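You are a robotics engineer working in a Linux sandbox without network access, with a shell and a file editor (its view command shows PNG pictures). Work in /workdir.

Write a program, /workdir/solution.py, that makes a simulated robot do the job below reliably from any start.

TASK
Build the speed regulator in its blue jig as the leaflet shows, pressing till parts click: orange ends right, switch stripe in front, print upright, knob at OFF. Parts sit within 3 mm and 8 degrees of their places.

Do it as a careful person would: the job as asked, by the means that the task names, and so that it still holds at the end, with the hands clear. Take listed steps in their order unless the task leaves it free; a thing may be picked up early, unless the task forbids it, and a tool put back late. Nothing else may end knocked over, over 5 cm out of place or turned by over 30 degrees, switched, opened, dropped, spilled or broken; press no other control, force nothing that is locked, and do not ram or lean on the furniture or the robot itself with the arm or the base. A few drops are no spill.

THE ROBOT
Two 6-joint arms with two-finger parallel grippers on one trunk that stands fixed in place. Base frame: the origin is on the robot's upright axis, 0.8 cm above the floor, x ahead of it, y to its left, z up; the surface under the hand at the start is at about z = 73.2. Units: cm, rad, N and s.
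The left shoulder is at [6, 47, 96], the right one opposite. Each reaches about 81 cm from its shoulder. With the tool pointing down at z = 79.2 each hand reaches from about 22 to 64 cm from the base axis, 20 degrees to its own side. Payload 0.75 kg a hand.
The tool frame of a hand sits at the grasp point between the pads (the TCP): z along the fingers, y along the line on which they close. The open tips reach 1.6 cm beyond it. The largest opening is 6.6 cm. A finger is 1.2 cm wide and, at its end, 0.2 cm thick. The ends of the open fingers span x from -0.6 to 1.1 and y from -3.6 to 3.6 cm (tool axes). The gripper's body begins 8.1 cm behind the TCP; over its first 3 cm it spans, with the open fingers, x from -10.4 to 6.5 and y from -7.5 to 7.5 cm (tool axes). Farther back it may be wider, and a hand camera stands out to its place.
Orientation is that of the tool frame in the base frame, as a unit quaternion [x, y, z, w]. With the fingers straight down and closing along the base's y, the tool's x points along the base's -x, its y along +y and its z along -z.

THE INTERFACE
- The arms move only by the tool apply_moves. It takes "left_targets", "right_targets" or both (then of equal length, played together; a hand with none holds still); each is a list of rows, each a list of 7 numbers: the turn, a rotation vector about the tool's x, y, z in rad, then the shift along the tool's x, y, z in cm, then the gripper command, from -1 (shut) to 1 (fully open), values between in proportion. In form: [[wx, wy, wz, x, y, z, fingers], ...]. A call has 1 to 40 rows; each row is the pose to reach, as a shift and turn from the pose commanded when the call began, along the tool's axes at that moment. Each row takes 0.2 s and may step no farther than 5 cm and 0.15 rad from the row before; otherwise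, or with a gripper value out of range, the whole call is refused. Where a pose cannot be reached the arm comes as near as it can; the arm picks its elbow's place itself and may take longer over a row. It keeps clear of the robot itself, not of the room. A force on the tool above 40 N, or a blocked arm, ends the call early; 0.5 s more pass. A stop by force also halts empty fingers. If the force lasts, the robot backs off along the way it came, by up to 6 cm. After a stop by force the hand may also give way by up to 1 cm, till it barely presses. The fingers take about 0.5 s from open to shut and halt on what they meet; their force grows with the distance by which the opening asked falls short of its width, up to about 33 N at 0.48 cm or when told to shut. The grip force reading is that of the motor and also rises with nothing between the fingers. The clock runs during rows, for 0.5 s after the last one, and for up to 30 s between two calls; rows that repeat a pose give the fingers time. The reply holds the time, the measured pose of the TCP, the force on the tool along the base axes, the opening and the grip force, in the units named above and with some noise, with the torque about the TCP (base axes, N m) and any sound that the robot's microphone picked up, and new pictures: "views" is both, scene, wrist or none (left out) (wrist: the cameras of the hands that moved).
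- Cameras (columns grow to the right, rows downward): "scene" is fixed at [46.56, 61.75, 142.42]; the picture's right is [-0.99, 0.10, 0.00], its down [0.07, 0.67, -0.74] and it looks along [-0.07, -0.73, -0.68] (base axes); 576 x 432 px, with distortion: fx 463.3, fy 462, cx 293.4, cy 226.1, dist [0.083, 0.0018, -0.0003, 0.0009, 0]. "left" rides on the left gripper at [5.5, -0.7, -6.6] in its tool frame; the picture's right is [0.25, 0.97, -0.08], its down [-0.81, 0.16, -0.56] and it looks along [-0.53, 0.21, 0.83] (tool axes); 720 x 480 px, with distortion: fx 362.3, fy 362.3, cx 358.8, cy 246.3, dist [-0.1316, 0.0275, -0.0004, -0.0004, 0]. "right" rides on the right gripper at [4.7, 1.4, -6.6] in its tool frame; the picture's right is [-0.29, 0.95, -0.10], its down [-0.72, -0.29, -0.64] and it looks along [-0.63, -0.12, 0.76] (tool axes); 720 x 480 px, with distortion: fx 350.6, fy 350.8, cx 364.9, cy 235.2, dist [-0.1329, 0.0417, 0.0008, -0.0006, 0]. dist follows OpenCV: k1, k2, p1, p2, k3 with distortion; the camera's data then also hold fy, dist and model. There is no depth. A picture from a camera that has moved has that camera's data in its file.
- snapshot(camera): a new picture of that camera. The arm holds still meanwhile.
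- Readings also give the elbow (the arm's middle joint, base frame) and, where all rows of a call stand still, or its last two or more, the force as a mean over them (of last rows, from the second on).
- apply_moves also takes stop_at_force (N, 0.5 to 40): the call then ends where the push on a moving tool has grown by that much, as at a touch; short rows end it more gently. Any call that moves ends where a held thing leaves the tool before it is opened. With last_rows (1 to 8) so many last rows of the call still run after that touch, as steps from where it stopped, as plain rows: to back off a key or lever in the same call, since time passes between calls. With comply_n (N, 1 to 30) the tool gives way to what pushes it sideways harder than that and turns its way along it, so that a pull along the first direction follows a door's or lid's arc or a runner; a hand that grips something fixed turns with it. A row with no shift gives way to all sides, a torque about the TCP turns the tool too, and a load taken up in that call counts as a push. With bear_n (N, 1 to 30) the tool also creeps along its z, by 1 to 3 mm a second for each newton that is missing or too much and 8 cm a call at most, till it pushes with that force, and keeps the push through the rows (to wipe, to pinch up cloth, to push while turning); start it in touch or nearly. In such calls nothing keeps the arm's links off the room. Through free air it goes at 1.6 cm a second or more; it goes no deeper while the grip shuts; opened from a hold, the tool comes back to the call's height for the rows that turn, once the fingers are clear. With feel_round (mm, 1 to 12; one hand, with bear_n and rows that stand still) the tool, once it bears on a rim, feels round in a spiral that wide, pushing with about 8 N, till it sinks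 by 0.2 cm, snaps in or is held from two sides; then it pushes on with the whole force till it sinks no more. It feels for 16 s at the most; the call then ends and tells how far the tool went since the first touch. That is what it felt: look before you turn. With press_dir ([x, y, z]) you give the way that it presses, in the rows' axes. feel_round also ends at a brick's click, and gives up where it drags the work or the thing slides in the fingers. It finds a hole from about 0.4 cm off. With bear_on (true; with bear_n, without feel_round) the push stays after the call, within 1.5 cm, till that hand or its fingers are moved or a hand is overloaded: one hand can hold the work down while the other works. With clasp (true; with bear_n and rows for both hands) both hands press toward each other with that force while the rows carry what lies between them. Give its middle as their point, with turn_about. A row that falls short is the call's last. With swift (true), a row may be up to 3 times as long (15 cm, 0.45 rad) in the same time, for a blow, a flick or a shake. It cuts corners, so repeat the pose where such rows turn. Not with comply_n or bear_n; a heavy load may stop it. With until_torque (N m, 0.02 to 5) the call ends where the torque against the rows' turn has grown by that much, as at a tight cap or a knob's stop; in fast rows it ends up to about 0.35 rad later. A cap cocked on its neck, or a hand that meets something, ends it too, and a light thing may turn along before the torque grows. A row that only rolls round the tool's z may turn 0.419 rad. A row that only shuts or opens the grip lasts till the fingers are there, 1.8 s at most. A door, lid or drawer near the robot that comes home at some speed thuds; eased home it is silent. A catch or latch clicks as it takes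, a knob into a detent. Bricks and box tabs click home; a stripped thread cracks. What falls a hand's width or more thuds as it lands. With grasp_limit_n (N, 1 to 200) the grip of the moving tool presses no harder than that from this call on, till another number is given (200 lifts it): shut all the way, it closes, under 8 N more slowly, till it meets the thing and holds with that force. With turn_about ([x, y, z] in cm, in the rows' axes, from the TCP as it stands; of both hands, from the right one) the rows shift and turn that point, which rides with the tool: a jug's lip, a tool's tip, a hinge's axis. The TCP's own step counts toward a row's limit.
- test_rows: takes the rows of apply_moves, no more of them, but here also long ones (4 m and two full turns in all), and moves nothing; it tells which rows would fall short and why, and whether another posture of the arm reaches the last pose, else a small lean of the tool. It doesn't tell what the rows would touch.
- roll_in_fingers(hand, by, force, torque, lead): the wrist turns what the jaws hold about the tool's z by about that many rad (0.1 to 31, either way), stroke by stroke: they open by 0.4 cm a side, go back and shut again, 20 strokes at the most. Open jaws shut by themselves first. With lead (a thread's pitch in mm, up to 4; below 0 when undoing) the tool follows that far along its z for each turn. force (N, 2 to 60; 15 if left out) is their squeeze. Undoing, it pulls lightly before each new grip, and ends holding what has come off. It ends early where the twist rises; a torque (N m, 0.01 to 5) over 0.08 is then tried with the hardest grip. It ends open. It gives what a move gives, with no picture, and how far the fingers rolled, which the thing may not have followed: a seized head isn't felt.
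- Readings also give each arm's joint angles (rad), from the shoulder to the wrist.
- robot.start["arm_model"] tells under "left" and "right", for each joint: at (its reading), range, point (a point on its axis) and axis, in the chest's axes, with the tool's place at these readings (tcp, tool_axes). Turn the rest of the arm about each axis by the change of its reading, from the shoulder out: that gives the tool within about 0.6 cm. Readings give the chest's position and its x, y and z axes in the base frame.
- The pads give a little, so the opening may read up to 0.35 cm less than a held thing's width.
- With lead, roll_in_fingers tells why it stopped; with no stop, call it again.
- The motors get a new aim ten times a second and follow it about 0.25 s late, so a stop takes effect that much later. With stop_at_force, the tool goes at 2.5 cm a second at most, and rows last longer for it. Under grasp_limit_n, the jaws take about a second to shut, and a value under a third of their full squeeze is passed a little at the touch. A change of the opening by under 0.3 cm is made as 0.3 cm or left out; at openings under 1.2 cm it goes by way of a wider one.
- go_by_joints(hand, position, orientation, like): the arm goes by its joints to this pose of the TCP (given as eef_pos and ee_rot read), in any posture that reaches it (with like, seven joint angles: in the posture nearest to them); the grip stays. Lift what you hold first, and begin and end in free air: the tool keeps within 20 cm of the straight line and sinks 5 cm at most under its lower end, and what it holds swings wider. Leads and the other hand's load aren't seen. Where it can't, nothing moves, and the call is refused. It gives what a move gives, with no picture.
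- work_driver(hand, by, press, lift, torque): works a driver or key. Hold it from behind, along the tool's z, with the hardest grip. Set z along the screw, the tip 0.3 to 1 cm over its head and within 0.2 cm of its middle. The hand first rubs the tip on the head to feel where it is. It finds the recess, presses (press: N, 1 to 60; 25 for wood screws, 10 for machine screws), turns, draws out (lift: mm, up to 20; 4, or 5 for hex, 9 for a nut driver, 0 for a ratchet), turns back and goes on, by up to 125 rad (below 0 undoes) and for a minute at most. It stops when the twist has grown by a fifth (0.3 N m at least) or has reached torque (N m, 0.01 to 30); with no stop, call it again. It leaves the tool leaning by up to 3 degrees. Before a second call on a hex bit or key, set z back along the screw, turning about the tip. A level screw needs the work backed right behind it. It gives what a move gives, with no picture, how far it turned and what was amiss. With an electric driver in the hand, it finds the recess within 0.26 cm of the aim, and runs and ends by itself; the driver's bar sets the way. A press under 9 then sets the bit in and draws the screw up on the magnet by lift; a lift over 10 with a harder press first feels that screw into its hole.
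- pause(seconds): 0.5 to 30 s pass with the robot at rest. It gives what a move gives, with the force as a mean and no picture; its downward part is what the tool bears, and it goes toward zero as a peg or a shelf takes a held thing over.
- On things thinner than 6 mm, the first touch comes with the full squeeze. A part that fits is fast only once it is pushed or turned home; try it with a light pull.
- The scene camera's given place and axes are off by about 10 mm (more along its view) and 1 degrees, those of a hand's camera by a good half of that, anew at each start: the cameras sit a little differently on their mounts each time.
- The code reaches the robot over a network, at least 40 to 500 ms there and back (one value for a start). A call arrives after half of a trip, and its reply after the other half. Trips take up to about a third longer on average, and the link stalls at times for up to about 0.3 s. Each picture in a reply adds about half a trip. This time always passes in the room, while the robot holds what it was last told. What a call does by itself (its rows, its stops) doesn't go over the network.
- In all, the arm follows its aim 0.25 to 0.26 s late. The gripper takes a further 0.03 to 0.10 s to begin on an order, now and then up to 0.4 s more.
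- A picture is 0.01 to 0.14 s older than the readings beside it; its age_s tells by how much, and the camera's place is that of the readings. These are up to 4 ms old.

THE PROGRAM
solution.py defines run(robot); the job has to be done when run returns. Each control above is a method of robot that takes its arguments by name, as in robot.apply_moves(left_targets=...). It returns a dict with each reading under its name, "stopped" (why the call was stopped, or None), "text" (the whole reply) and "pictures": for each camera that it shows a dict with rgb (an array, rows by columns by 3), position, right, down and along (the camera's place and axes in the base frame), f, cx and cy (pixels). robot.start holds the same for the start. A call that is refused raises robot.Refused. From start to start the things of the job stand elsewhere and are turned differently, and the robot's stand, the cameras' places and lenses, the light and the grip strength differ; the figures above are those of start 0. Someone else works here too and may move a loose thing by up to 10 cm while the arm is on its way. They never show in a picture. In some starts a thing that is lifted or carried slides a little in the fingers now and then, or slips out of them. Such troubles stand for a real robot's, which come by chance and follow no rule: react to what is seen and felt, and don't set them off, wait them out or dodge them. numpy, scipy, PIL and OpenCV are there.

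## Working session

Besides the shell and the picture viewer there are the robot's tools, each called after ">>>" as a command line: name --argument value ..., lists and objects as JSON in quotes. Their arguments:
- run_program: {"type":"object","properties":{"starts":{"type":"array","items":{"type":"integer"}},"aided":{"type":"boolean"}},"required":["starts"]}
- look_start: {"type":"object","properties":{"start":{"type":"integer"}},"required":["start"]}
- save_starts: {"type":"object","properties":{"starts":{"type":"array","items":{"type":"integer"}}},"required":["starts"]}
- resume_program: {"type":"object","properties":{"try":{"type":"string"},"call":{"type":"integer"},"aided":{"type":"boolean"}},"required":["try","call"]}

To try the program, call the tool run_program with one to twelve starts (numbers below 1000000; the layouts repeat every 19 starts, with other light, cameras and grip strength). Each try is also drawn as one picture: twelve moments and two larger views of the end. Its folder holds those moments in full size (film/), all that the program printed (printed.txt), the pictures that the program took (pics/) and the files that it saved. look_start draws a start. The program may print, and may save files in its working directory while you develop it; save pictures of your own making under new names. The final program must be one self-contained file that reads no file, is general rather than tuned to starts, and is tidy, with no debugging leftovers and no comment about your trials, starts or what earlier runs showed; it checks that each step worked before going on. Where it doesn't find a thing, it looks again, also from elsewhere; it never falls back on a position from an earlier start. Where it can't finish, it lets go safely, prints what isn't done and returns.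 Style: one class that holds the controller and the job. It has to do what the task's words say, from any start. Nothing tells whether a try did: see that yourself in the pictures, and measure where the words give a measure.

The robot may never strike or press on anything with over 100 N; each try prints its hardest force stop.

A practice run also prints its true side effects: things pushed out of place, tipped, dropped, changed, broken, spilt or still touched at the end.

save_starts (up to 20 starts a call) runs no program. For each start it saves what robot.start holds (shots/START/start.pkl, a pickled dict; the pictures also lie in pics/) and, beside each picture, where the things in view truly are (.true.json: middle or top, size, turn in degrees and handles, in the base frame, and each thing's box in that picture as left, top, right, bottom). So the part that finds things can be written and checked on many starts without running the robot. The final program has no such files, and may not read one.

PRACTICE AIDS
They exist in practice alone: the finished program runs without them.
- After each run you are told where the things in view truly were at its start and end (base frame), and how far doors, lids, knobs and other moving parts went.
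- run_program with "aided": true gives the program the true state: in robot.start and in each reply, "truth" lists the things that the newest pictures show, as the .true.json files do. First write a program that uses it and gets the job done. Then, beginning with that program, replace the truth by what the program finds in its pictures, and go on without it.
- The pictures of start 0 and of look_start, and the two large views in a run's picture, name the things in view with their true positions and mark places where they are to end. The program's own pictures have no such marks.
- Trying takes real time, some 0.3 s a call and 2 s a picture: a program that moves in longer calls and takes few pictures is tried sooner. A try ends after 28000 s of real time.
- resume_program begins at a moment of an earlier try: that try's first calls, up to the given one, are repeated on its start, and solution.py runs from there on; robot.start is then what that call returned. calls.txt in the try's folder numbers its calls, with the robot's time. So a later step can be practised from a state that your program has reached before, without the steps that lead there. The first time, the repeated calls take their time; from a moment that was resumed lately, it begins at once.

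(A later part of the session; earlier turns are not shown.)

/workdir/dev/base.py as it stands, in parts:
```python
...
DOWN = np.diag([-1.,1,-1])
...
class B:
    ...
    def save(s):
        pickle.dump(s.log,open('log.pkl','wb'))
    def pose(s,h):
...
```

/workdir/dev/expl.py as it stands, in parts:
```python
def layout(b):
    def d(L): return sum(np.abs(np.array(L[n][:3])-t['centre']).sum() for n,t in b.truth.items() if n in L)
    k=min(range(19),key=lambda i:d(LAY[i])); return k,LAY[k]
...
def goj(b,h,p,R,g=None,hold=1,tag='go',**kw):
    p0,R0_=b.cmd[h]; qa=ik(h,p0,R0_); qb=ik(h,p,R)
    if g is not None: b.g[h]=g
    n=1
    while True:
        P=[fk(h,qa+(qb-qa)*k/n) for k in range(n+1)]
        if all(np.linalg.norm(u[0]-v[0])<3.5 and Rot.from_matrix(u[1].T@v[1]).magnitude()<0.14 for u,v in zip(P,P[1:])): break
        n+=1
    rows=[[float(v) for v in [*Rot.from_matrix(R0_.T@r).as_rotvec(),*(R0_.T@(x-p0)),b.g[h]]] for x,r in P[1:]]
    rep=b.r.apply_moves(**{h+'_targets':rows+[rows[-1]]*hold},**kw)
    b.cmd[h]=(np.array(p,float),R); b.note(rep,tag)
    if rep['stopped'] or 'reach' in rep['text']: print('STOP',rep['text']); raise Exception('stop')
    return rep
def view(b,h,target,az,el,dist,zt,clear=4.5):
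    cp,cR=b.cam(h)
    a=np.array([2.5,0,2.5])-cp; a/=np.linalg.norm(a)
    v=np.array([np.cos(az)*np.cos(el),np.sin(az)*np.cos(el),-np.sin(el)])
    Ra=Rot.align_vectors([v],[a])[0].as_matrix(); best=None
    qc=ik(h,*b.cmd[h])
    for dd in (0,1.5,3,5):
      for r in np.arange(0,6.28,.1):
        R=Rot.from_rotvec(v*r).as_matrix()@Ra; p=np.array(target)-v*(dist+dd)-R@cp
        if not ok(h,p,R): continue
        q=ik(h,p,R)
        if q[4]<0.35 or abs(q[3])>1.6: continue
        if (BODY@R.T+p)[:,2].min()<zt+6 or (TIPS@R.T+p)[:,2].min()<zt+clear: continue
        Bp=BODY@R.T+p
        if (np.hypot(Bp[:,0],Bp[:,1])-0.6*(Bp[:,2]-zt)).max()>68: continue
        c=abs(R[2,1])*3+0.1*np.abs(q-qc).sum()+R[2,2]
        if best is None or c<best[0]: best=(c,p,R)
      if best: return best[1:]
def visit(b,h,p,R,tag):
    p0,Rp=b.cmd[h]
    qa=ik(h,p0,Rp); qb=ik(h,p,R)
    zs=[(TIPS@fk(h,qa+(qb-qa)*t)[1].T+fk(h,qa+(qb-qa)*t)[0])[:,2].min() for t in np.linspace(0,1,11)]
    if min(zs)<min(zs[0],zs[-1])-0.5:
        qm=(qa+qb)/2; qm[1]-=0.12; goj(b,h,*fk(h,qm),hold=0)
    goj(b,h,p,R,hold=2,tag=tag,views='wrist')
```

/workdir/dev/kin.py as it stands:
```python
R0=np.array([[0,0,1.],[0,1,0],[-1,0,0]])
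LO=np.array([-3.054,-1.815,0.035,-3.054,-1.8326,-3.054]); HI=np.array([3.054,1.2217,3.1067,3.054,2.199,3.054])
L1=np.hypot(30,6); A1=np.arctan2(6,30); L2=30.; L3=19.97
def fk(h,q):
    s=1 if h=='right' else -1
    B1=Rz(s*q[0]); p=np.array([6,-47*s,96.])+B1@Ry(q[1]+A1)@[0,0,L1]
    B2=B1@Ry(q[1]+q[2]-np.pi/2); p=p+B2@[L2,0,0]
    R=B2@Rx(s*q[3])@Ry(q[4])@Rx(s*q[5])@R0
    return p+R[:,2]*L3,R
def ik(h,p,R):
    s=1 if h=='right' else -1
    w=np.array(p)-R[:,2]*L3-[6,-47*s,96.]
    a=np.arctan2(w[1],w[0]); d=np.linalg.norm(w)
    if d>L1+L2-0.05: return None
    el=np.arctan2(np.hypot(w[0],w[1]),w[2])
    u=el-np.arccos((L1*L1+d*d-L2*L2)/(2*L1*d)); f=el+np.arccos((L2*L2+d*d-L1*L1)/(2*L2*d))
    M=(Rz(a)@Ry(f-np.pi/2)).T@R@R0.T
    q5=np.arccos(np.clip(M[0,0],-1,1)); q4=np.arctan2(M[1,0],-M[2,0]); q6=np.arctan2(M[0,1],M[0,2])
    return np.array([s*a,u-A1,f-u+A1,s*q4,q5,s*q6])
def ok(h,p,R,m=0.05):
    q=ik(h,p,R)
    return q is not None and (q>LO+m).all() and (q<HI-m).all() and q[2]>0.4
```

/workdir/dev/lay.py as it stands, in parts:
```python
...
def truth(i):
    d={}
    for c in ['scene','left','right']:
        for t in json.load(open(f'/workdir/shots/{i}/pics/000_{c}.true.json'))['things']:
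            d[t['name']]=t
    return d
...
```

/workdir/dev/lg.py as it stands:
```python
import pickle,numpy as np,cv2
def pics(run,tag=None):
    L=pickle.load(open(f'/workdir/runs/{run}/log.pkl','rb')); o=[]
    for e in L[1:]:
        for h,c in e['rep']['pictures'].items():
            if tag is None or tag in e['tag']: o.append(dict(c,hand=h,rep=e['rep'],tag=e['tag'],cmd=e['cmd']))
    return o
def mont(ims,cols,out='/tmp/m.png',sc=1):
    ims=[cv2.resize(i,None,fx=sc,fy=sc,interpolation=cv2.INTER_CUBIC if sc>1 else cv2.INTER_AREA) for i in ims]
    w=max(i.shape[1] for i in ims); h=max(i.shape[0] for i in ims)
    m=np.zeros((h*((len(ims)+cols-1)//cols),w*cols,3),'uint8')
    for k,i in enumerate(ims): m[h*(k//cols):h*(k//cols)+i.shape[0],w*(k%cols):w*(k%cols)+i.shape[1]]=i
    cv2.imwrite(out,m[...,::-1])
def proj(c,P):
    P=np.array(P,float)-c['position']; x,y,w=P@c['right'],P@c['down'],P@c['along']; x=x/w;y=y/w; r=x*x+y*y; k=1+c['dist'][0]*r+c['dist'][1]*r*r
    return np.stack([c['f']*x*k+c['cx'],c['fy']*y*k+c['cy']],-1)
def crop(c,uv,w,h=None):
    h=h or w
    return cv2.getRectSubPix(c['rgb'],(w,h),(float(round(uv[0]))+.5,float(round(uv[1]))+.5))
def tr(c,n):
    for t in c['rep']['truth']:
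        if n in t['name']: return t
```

View /tmp/m.png

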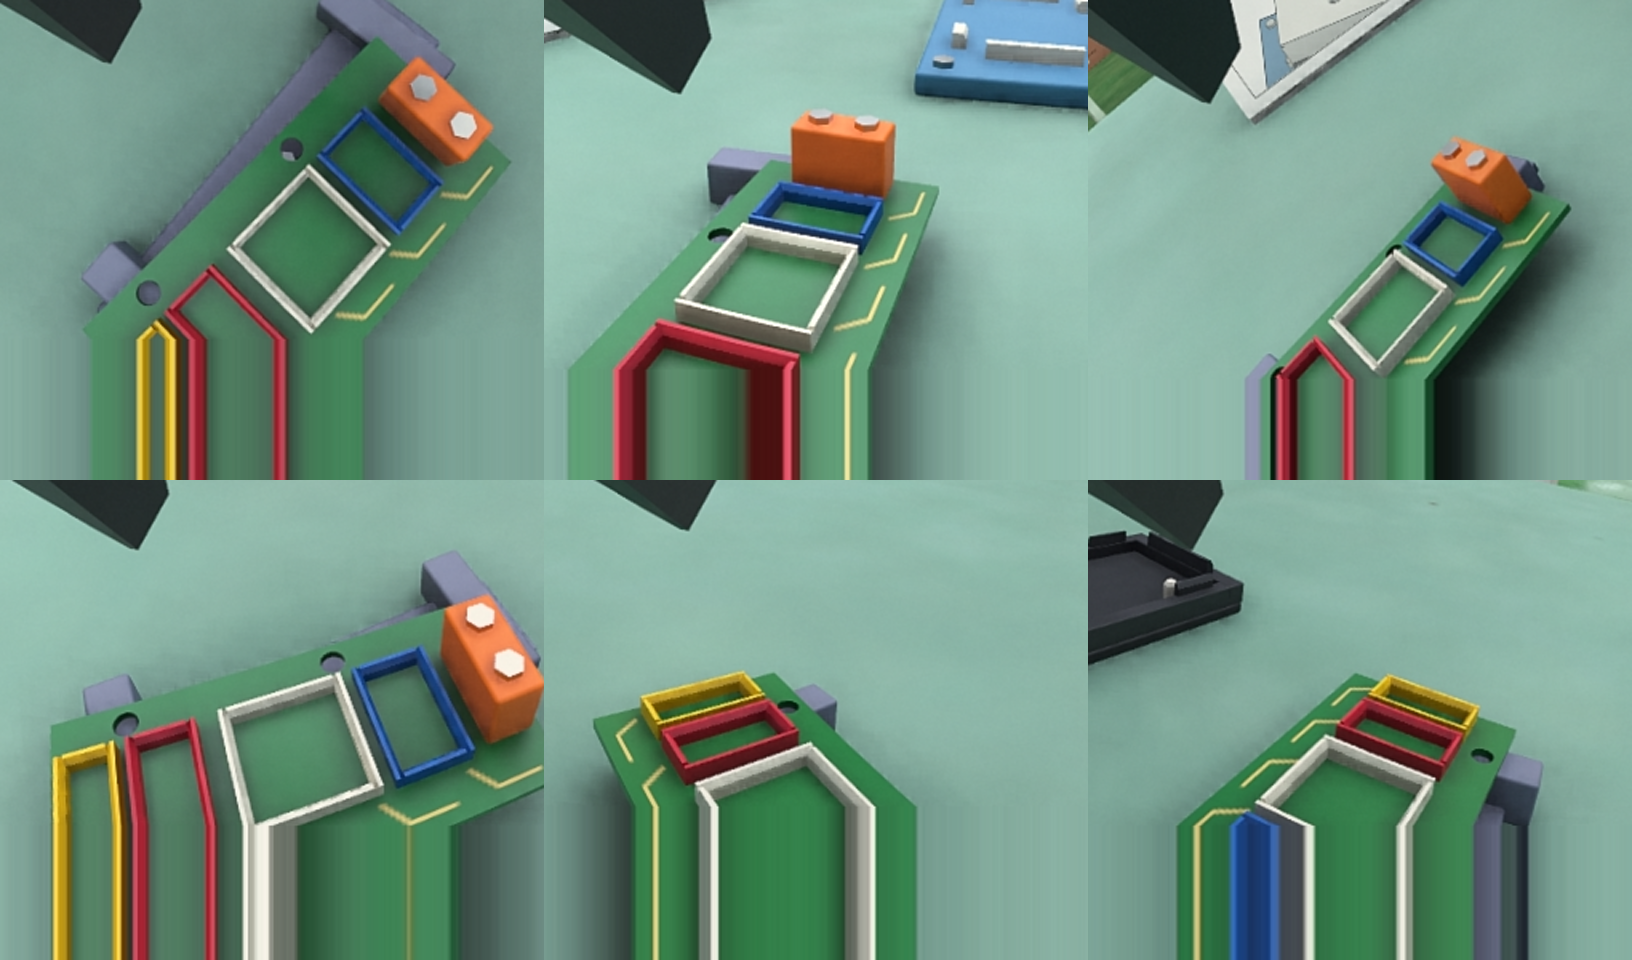

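```bash
cd /workdir; python3 - <<'EOF'
s=open('dev/expl.py').read()
s=s.replace("a=np.array([2.5,0,2.5])-cp","a=np.array([0.5,0,2.5])-cp")
s=s.replace("""    rows=[[float(v) for v in [*Rot""","""    if n>36:
        goj(b,h,*P[n//2],hold=0); return goj(b,h,p,R,g,hold,tag,**kw)
    rows=[[float(v) for v in [*Rot""")
open('dev/expl.py','w').write(s)
s=open('dev/base.py').read()
s=s.replace("""        pickle.dump(s.log,open('log.pkl','wb'))""","""        import cv2
        for e in s.log[1:]:
            for c in e['rep']['pictures'].values(): c['rgb']=cv2.imencode('.png',c['rgb'],[cv2.IMWRITE_PNG_COMPRESSION,6])[1]
        pickle.dump(s.log,open('log.pkl','wb'))""")
open('dev/base.py','w').write(s)
s=open('dev/lg.py').read()
s=s.replace("            if tag is None","            if c['rgb'].ndim<3 and (tag is None or tag in e['tag']): c['rgb']=cv2.imdecode(c['rgb'],1)\n            if tag is None")
open('dev/lg.py','w').write(s)
EOF
cat dev/base.py dev/kin.py dev/laytab.py dev/expl.py > solution.py; cat >> solution.py <<'EOF'
def run(robot):
    b=B(robot); k,L=layout(b); zt=L['jig'][2]-.5
    try:
        h,o=('left','right') if k in(1,2) else ('right','left')
        goj(b,o,[35,50 if o=='left' else -50,100],DOWN)
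        if k in (9,12):
          for g in (0.5,0,-0.5,-1,1):
            goj(b,h,[45,50 if h=='left' else -55,zt+12],DOWN,g=g,hold=4,tag='fing',views='wrist')
        names={2:['jig','regulator cover','regulator backplate'],1:['circuit board','regulator backplate','jig'],16:['rotary switch','regulator knob','yellow capacitor','red capacitor','blue capacitor'],9:['rotary switch','regulator knob','red capacitor','blue capacitor'],12:['rotary switch','yellow capacitor','regulator knob']}[k]
        for n in names:
            for az,el in [(0,89)]+[(a,e) for a in (-120,-60,0,60,120) for e in ((28,60) if 'capa' not in n else (42,))]:
                c=b.truth[n]['centre'] if n in b.truth else L[n][:3]
                v=view(b,h,c,np.radians(az),np.radians(el),17 if n=='jig' else 13,zt,clear=5.5 if 'swi' in n else 4.5)
                if v is None: continue
                visit(b,h,*v,n)
    finally:
        b.save()
EOF
```

```text
(no output)
```

>>> run_program --starts '[1,2,16,9,12]' --aided true

```text
start 1: the program ran to its end; ended at 99 s after 42 calls; force stops 0; side effects: none; picture: runs/005_start1/film.png
truly, at the start (base frame, cm): regulator backplate middle [41.4, 36.6, 75.4], turned -94.0 degrees; circuit board middle [53.1, 34.5, 76.7], turned -86.0 degrees; yellow capacitor middle [46.0, -1.6, 75.3], turned -95.0 degrees; red capacitor middle [60.1, -13.2, 75.4], turned 111.0 degrees; blue capacitor middle [44.4, -7.1, 75.5], turned 98.0 degrees; rotary switch middle [56.4, -16.6, 76.6], turned -32.0 degrees; regulator cover middle [55.2, -4.0, 75.8], turned -92.0 degrees; regulator knob middle [37.7, -4.3, 75.4], turned -75.0 degrees; regulator leaflet middle [79.2, 11.3, 87.8], turned -100.0 degrees
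truly, at the end (base frame, cm): regulator backplate middle [41.4, 36.6, 75.4], turned -94.0 degrees; circuit board middle [53.1, 34.5, 76.7], turned -86.0 degrees; yellow capacitor middle [46.0, -1.6, 75.3], turned -95.0 degrees; blue capacitor middle [44.4, -7.1, 75.5], turned 98.0 degrees; regulator cover middle [55.2, -4.0, 75.8], turned -92.0 degrees; regulator knob middle [37.7, -4.3, 75.4], turned -75.0 degrees; regulator leaflet middle [79.2, 11.3, 87.8], turned -100.0 degrees

start 2: the program ran to its end; ended at 111 s after 44 calls; force stops 0; side effects: none; picture: runs/005_start2/film.png
truly, at the start (base frame, cm): regulator backplate middle [52.5, 37.7, 75.0], turned 93.0 degrees; circuit board middle [58.8, -1.3, 73.9], turned -72.0 degrees; yellow capacitor middle [37.2, 3.6, 73.8], turned 73.0 degrees; red capacitor middle [42.5, 10.0, 73.9], turned 119.0 degrees; blue capacitor middle [57.4, -11.1, 74.0], turned -65.0 degrees; rotary switch middle [52.9, -15.5, 75.0], turned -104.0 degrees; regulator cover middle [36.4, 28.6, 74.2], turned 60.0 degrees; regulator knob middle [65.0, -18.2, 73.9], turned -88.0 degrees; regulator leaflet middle [76.6, 28.2, 86.3], turned -79.0 degrees
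truly, at the end (base frame, cm): regulator backplate middle [52.5, 37.7, 75.0], turned 93.0 degrees; circuit board middle [58.8, -1.3, 73.9], turned -72.0 degrees; yellow capacitor middle [37.2, 3.6, 73.8], turned 73.0 degrees; red capacitor middle [42.5, 10.0, 73.9], turned 119.0 degrees; blue capacitor middle [57.4, -11.1, 74.0], turned -65.0 degrees; rotary switch middle [52.9, -15.5, 75.0], turned -104.0 degrees; regulator cover middle [36.4, 28.6, 74.2], turned 60.0 degrees; regulator knob middle [65.0, -18.2, 73.9], turned -88.0 degrees; regulator leaflet middle [76.6, 28.2, 86.3], turned -79.0 degrees

start 16: the program ran to its end; ended at 152 s after 60 calls; force stops 0; side effects: none; picture: runs/005_start16/film.png
truly, at the start (base frame, cm): regulator backplate middle [50.1, -27.0, 75.4], turned -101.0 degrees; circuit board middle [63.4, 11.9, 76.5], turned -111.0 degrees; yellow capacitor middle [43.7, -8.3, 75.4], turned -95.0 degrees; red capacitor middle [44.5, -35.3, 75.5], turned 81.0 degrees; blue capacitor middle [57.2, -29.6, 75.6], turned -94.0 degrees; rotary switch middle [33.8, -36.7, 76.6], turned -138.0 degrees; regulator cover middle [47.3, 8.6, 75.8], turned -136.0 degrees; regulator knob middle [37.5, -10.5, 75.5], turned -82.0 degrees
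truly, at the end (base frame, cm): regulator backplate middle [50.1, -27.0, 75.4], turned -101.0 degrees; circuit board middle [63.4, 11.9, 76.5], turned -111.0 degrees; yellow capacitor middle [43.7, -8.3, 75.4], turned -95.0 degrees; red capacitor middle [44.5, -35.3, 75.5], turned 81.0 degrees; blue capacitor middle [57.2, -29.6, 75.6], turned -94.0 degrees; rotary switch middle [33.8, -36.7, 76.6], turned -138.0 degrees; regulator cover middle [47.3, 8.6, 75.8], turned -136.0 degrees; regulator knob middle [37.5, -10.5, 75.5], turned -82.0 degrees; regulator leaflet middle [86.0, -8.4, 87.9], turned -118.0 degrees

start 9: the program ran to its end; ended at 131 s after 58 calls; force stops 0; side effects: none; picture: runs/005_start9/film.png
truly, at the start (base frame, cm): regulator backplate middle [36.7, 12.0, 74.6], turned -83.0 degrees; circuit board middle [53.3, 25.4, 75.9], turned -82.0 degrees; yellow capacitor middle [39.2, 4.7, 74.5], turned -80.0 degrees; red capacitor middle [34.7, -12.6, 74.6], turned -65.0 degrees; blue capacitor middle [36.2, -16.9, 74.7], turned -102.0 degrees; rotary switch middle [41.3, -16.4, 75.8], turned -96.0 degrees; regulator cover middle [60.7, -12.2, 75.0], turned -78.0 degrees; regulator knob middle [50.1, -19.7, 74.6], turned -74.0 degrees
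truly, at the end (base frame, cm): regulator backplate middle [36.7, 12.0, 74.6], turned -83.0 degrees; circuit board middle [53.3, 25.4, 75.9], turned -82.0 degrees; yellow capacitor middle [39.2, 4.7, 74.5], turned -80.0 degrees; red capacitor middle [34.7, -12.6, 74.6], turned -65.0 degrees; blue capacitor middle [36.2, -16.9, 74.7], turned -102.0 degrees; rotary switch middle [41.3, -16.4, 75.8], turned -96.0 degrees; regulator cover middle [60.7, -12.2, 75.0], turned -78.0 degrees; regulator knob middle [50.1, -19.7, 74.6], turned -74.0 degrees

start 12: the program ran to its end; ended at 95 s after 41 calls; force stops 0; side effects: none; picture: runs/005_start12/film.png
truly, at the start (base frame, cm): regulator backplate middle [62.0, 15.5, 75.5], turned -116.0 degrees; circuit board middle [64.6, -18.9, 74.4], turned -108.0 degrees; yellow capacitor middle [45.2, -23.1, 74.2], turned -107.0 degrees; red capacitor middle [38.9, -17.6, 74.3], turned 111.0 degrees; blue capacitor middle [52.1, -18.0, 74.4], turned 115.0 degrees; rotary switch middle [46.2, -31.5, 75.5], turned -105.0 degrees; regulator cover middle [49.2, 16.7, 74.7], turned -107.0 degrees; regulator knob middle [57.6, -37.5, 74.3], turned -99.0 degrees
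truly, at the end (base frame, cm): regulator backplate middle [62.0, 15.5, 75.5], turned -116.0 degrees; circuit board middle [64.6, -18.9, 74.4], turned -108.0 degrees; yellow capacitor middle [45.2, -23.1, 74.2], turned -107.0 degrees; red capacitor middle [38.9, -17.6, 74.3], turned 111.0 degrees; blue capacitor middle [52.1, -18.0, 74.4], turned 115.0 degrees; rotary switch middle [46.2, -31.5, 75.5], turned -105.0 degrees; regulator cover middle [49.2, 16.7, 74.7], turned -107.0 degrees; regulator knob middle [57.6, -37.5, 74.3], turned -99.0 degrees
```

```bash
cd /workdir/dev; ls -la ../runs/005*/log.pkl | awk '{print $5}'; python3 - <<'EOF'
from lg import *
P=pics('005_start1','backp'); print(len(P))
g=lambda i:(255*(i/255.)**.55).astype('uint8')
mont([g(crop(c,proj(c,tr(c,'backp')['centre']),400,300)[::-1,::-1]) for c in [P[k] for k in (0,3,5,8)]],2,sc=2)
ims=[]
for n in ('switch','knob'):
  P=pics('005_start16',n); print(len(P))
  ims+=[crop(c,proj(c,tr(c,n)['centre']),170,170)[::-1,::-1] for c in [P[k] for k in (0,3,4,7)]]
ims+=[crop(c,proj(c,tr(c,n)['centre']),170,170)[::-1,::-1] for n,k in (('yellow',2),('red',3),('blue',2),('blue',0)) for c in [pics('005_start16',n)[k]]]
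mont(ims,4,'/tmp/m2.png',2.2)
EOF
```

```text
13205916
16424192
18105062
15770968
19892379
9
11
10
```

View /tmp/m.png

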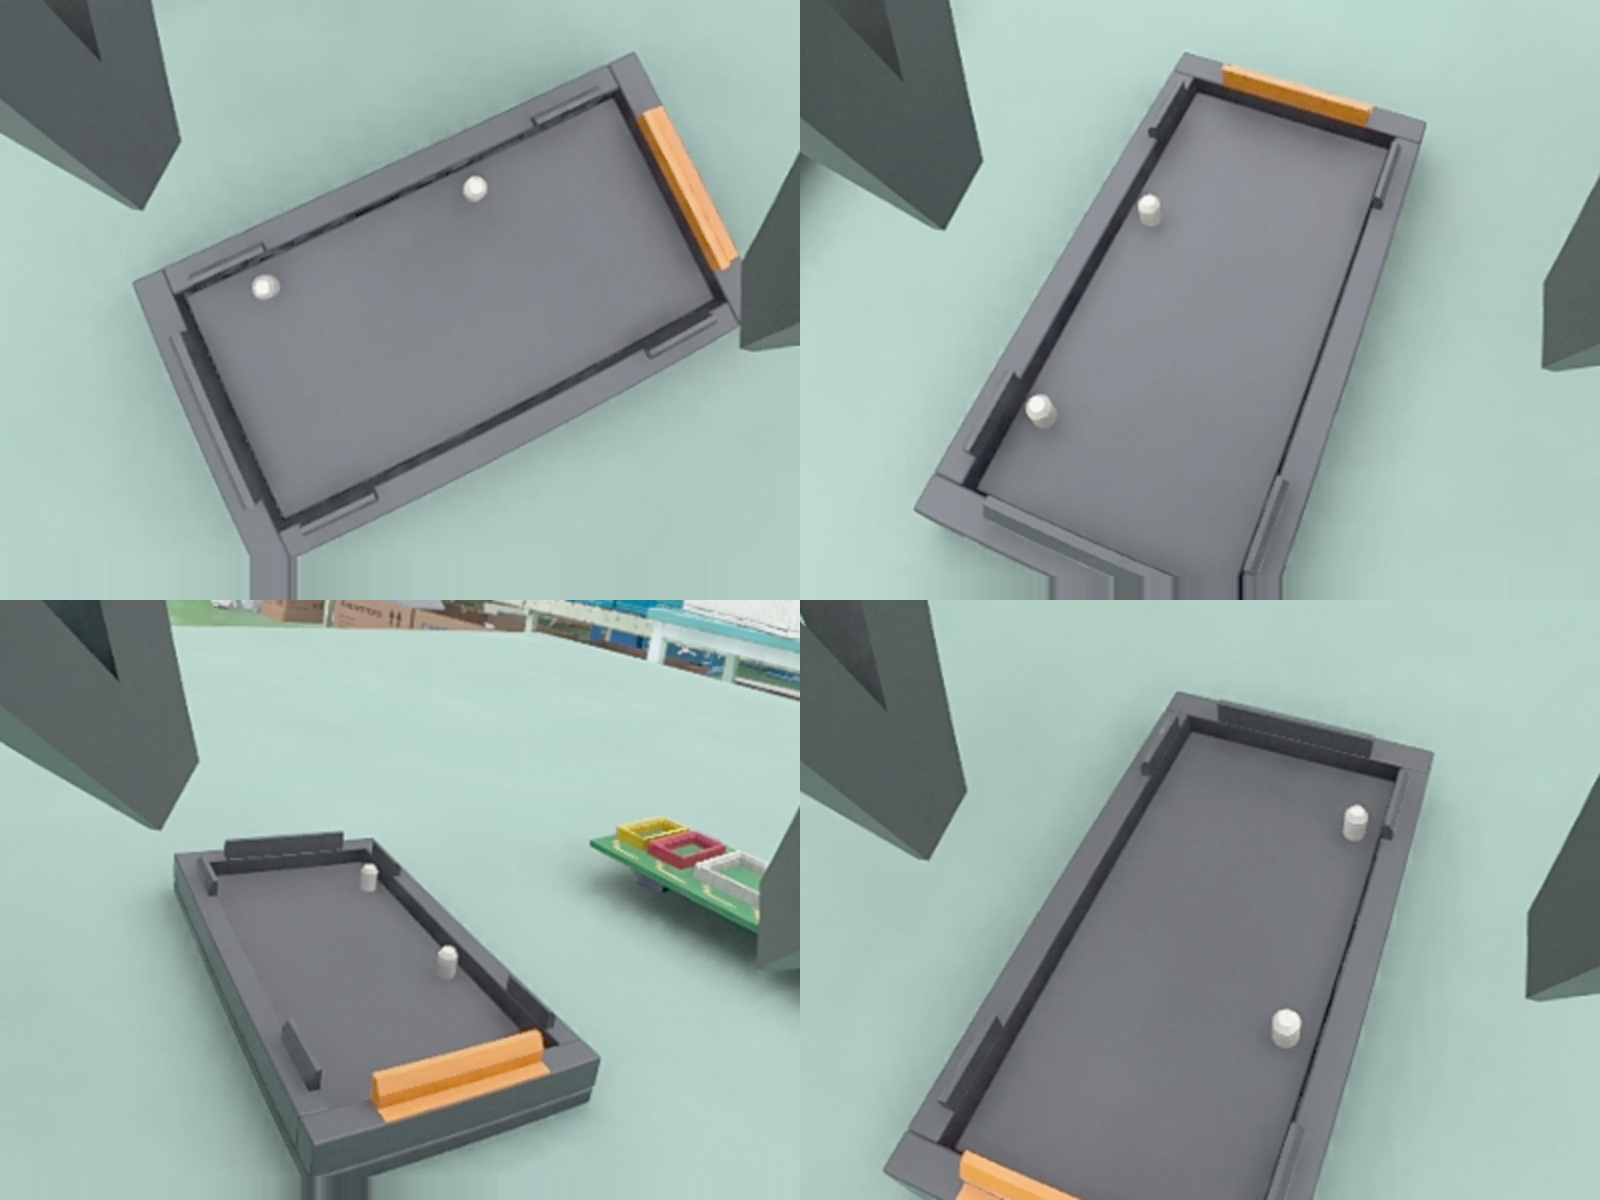

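View /tmp/m2.png

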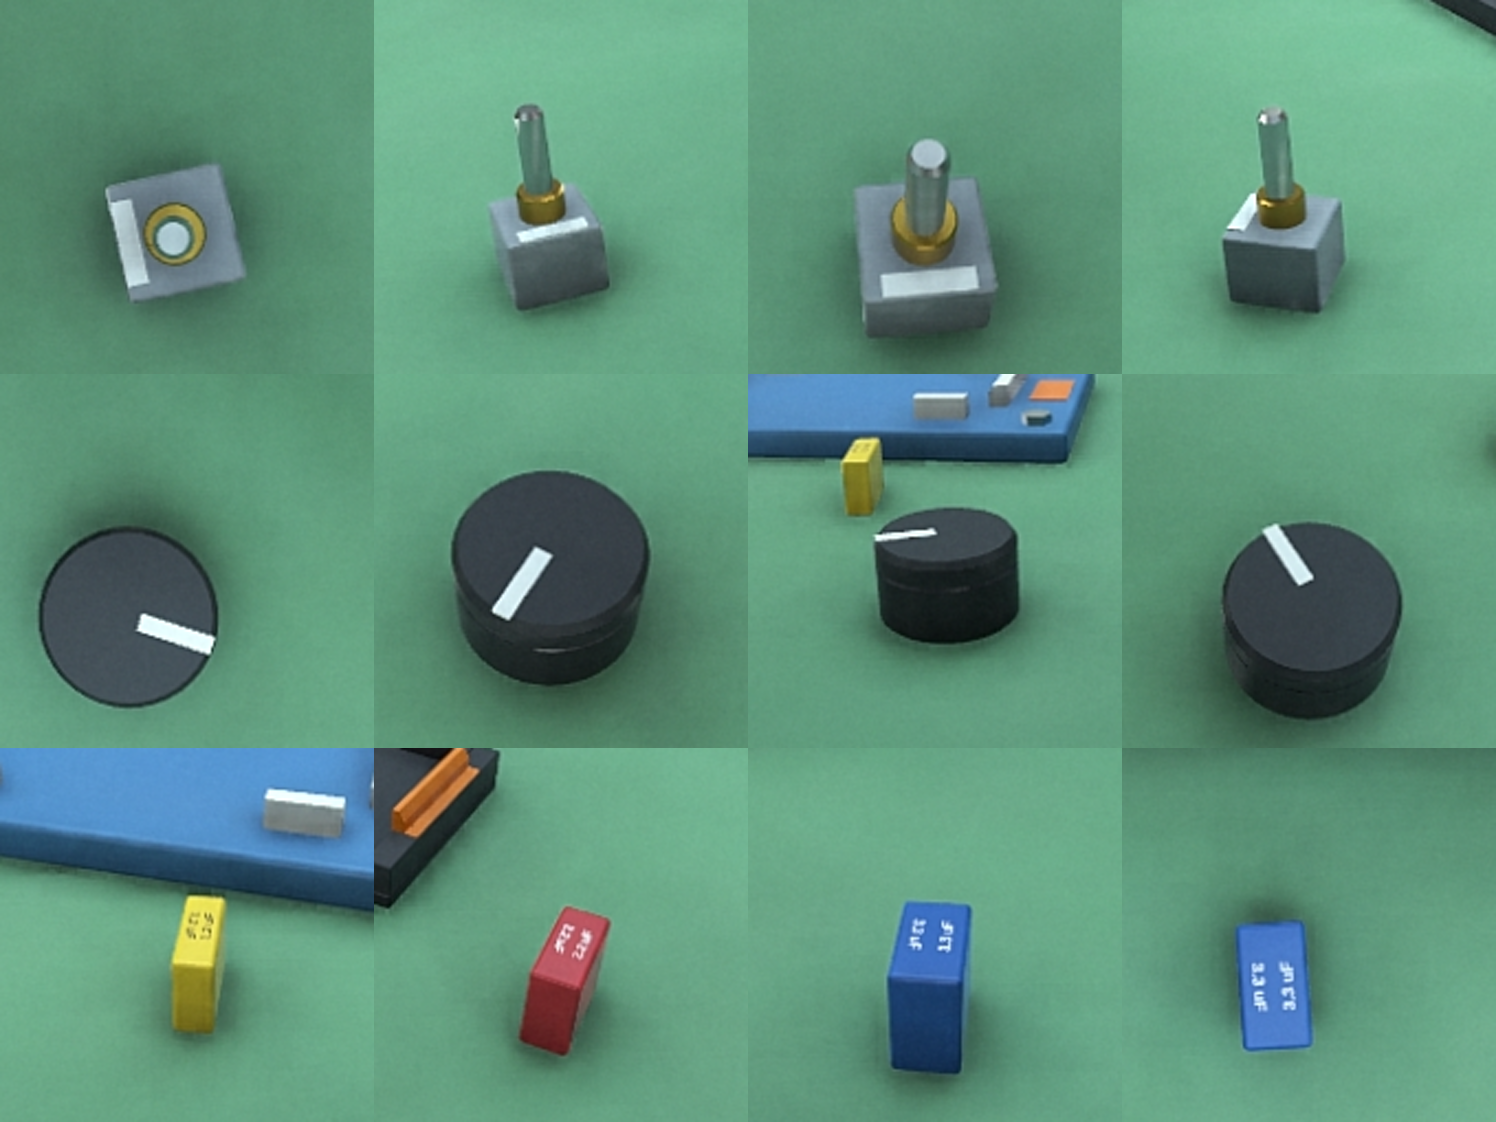

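```bash
cd /workdir/dev; python3 - <<'EOF'
from lg import *
g=lambda i:(255*np.clip(i/160.,0,1)**.6).astype('uint8')
P=pics('004_start1','fing'); print([c['rep']['left_grip_width'] for c in P])
Q=pics('005_start2','cover'); J=pics('005_start1','jig')
mont([g(P[4]['rgb']),g(P[1]['rgb']),g(P[3]['rgb']),Q[0]['rgb'],Q[5]['rgb'],J[2]['rgb']],2)
EOF
```

```text
[5.0, 3.31, 1.69, 0.0, 6.55]
```

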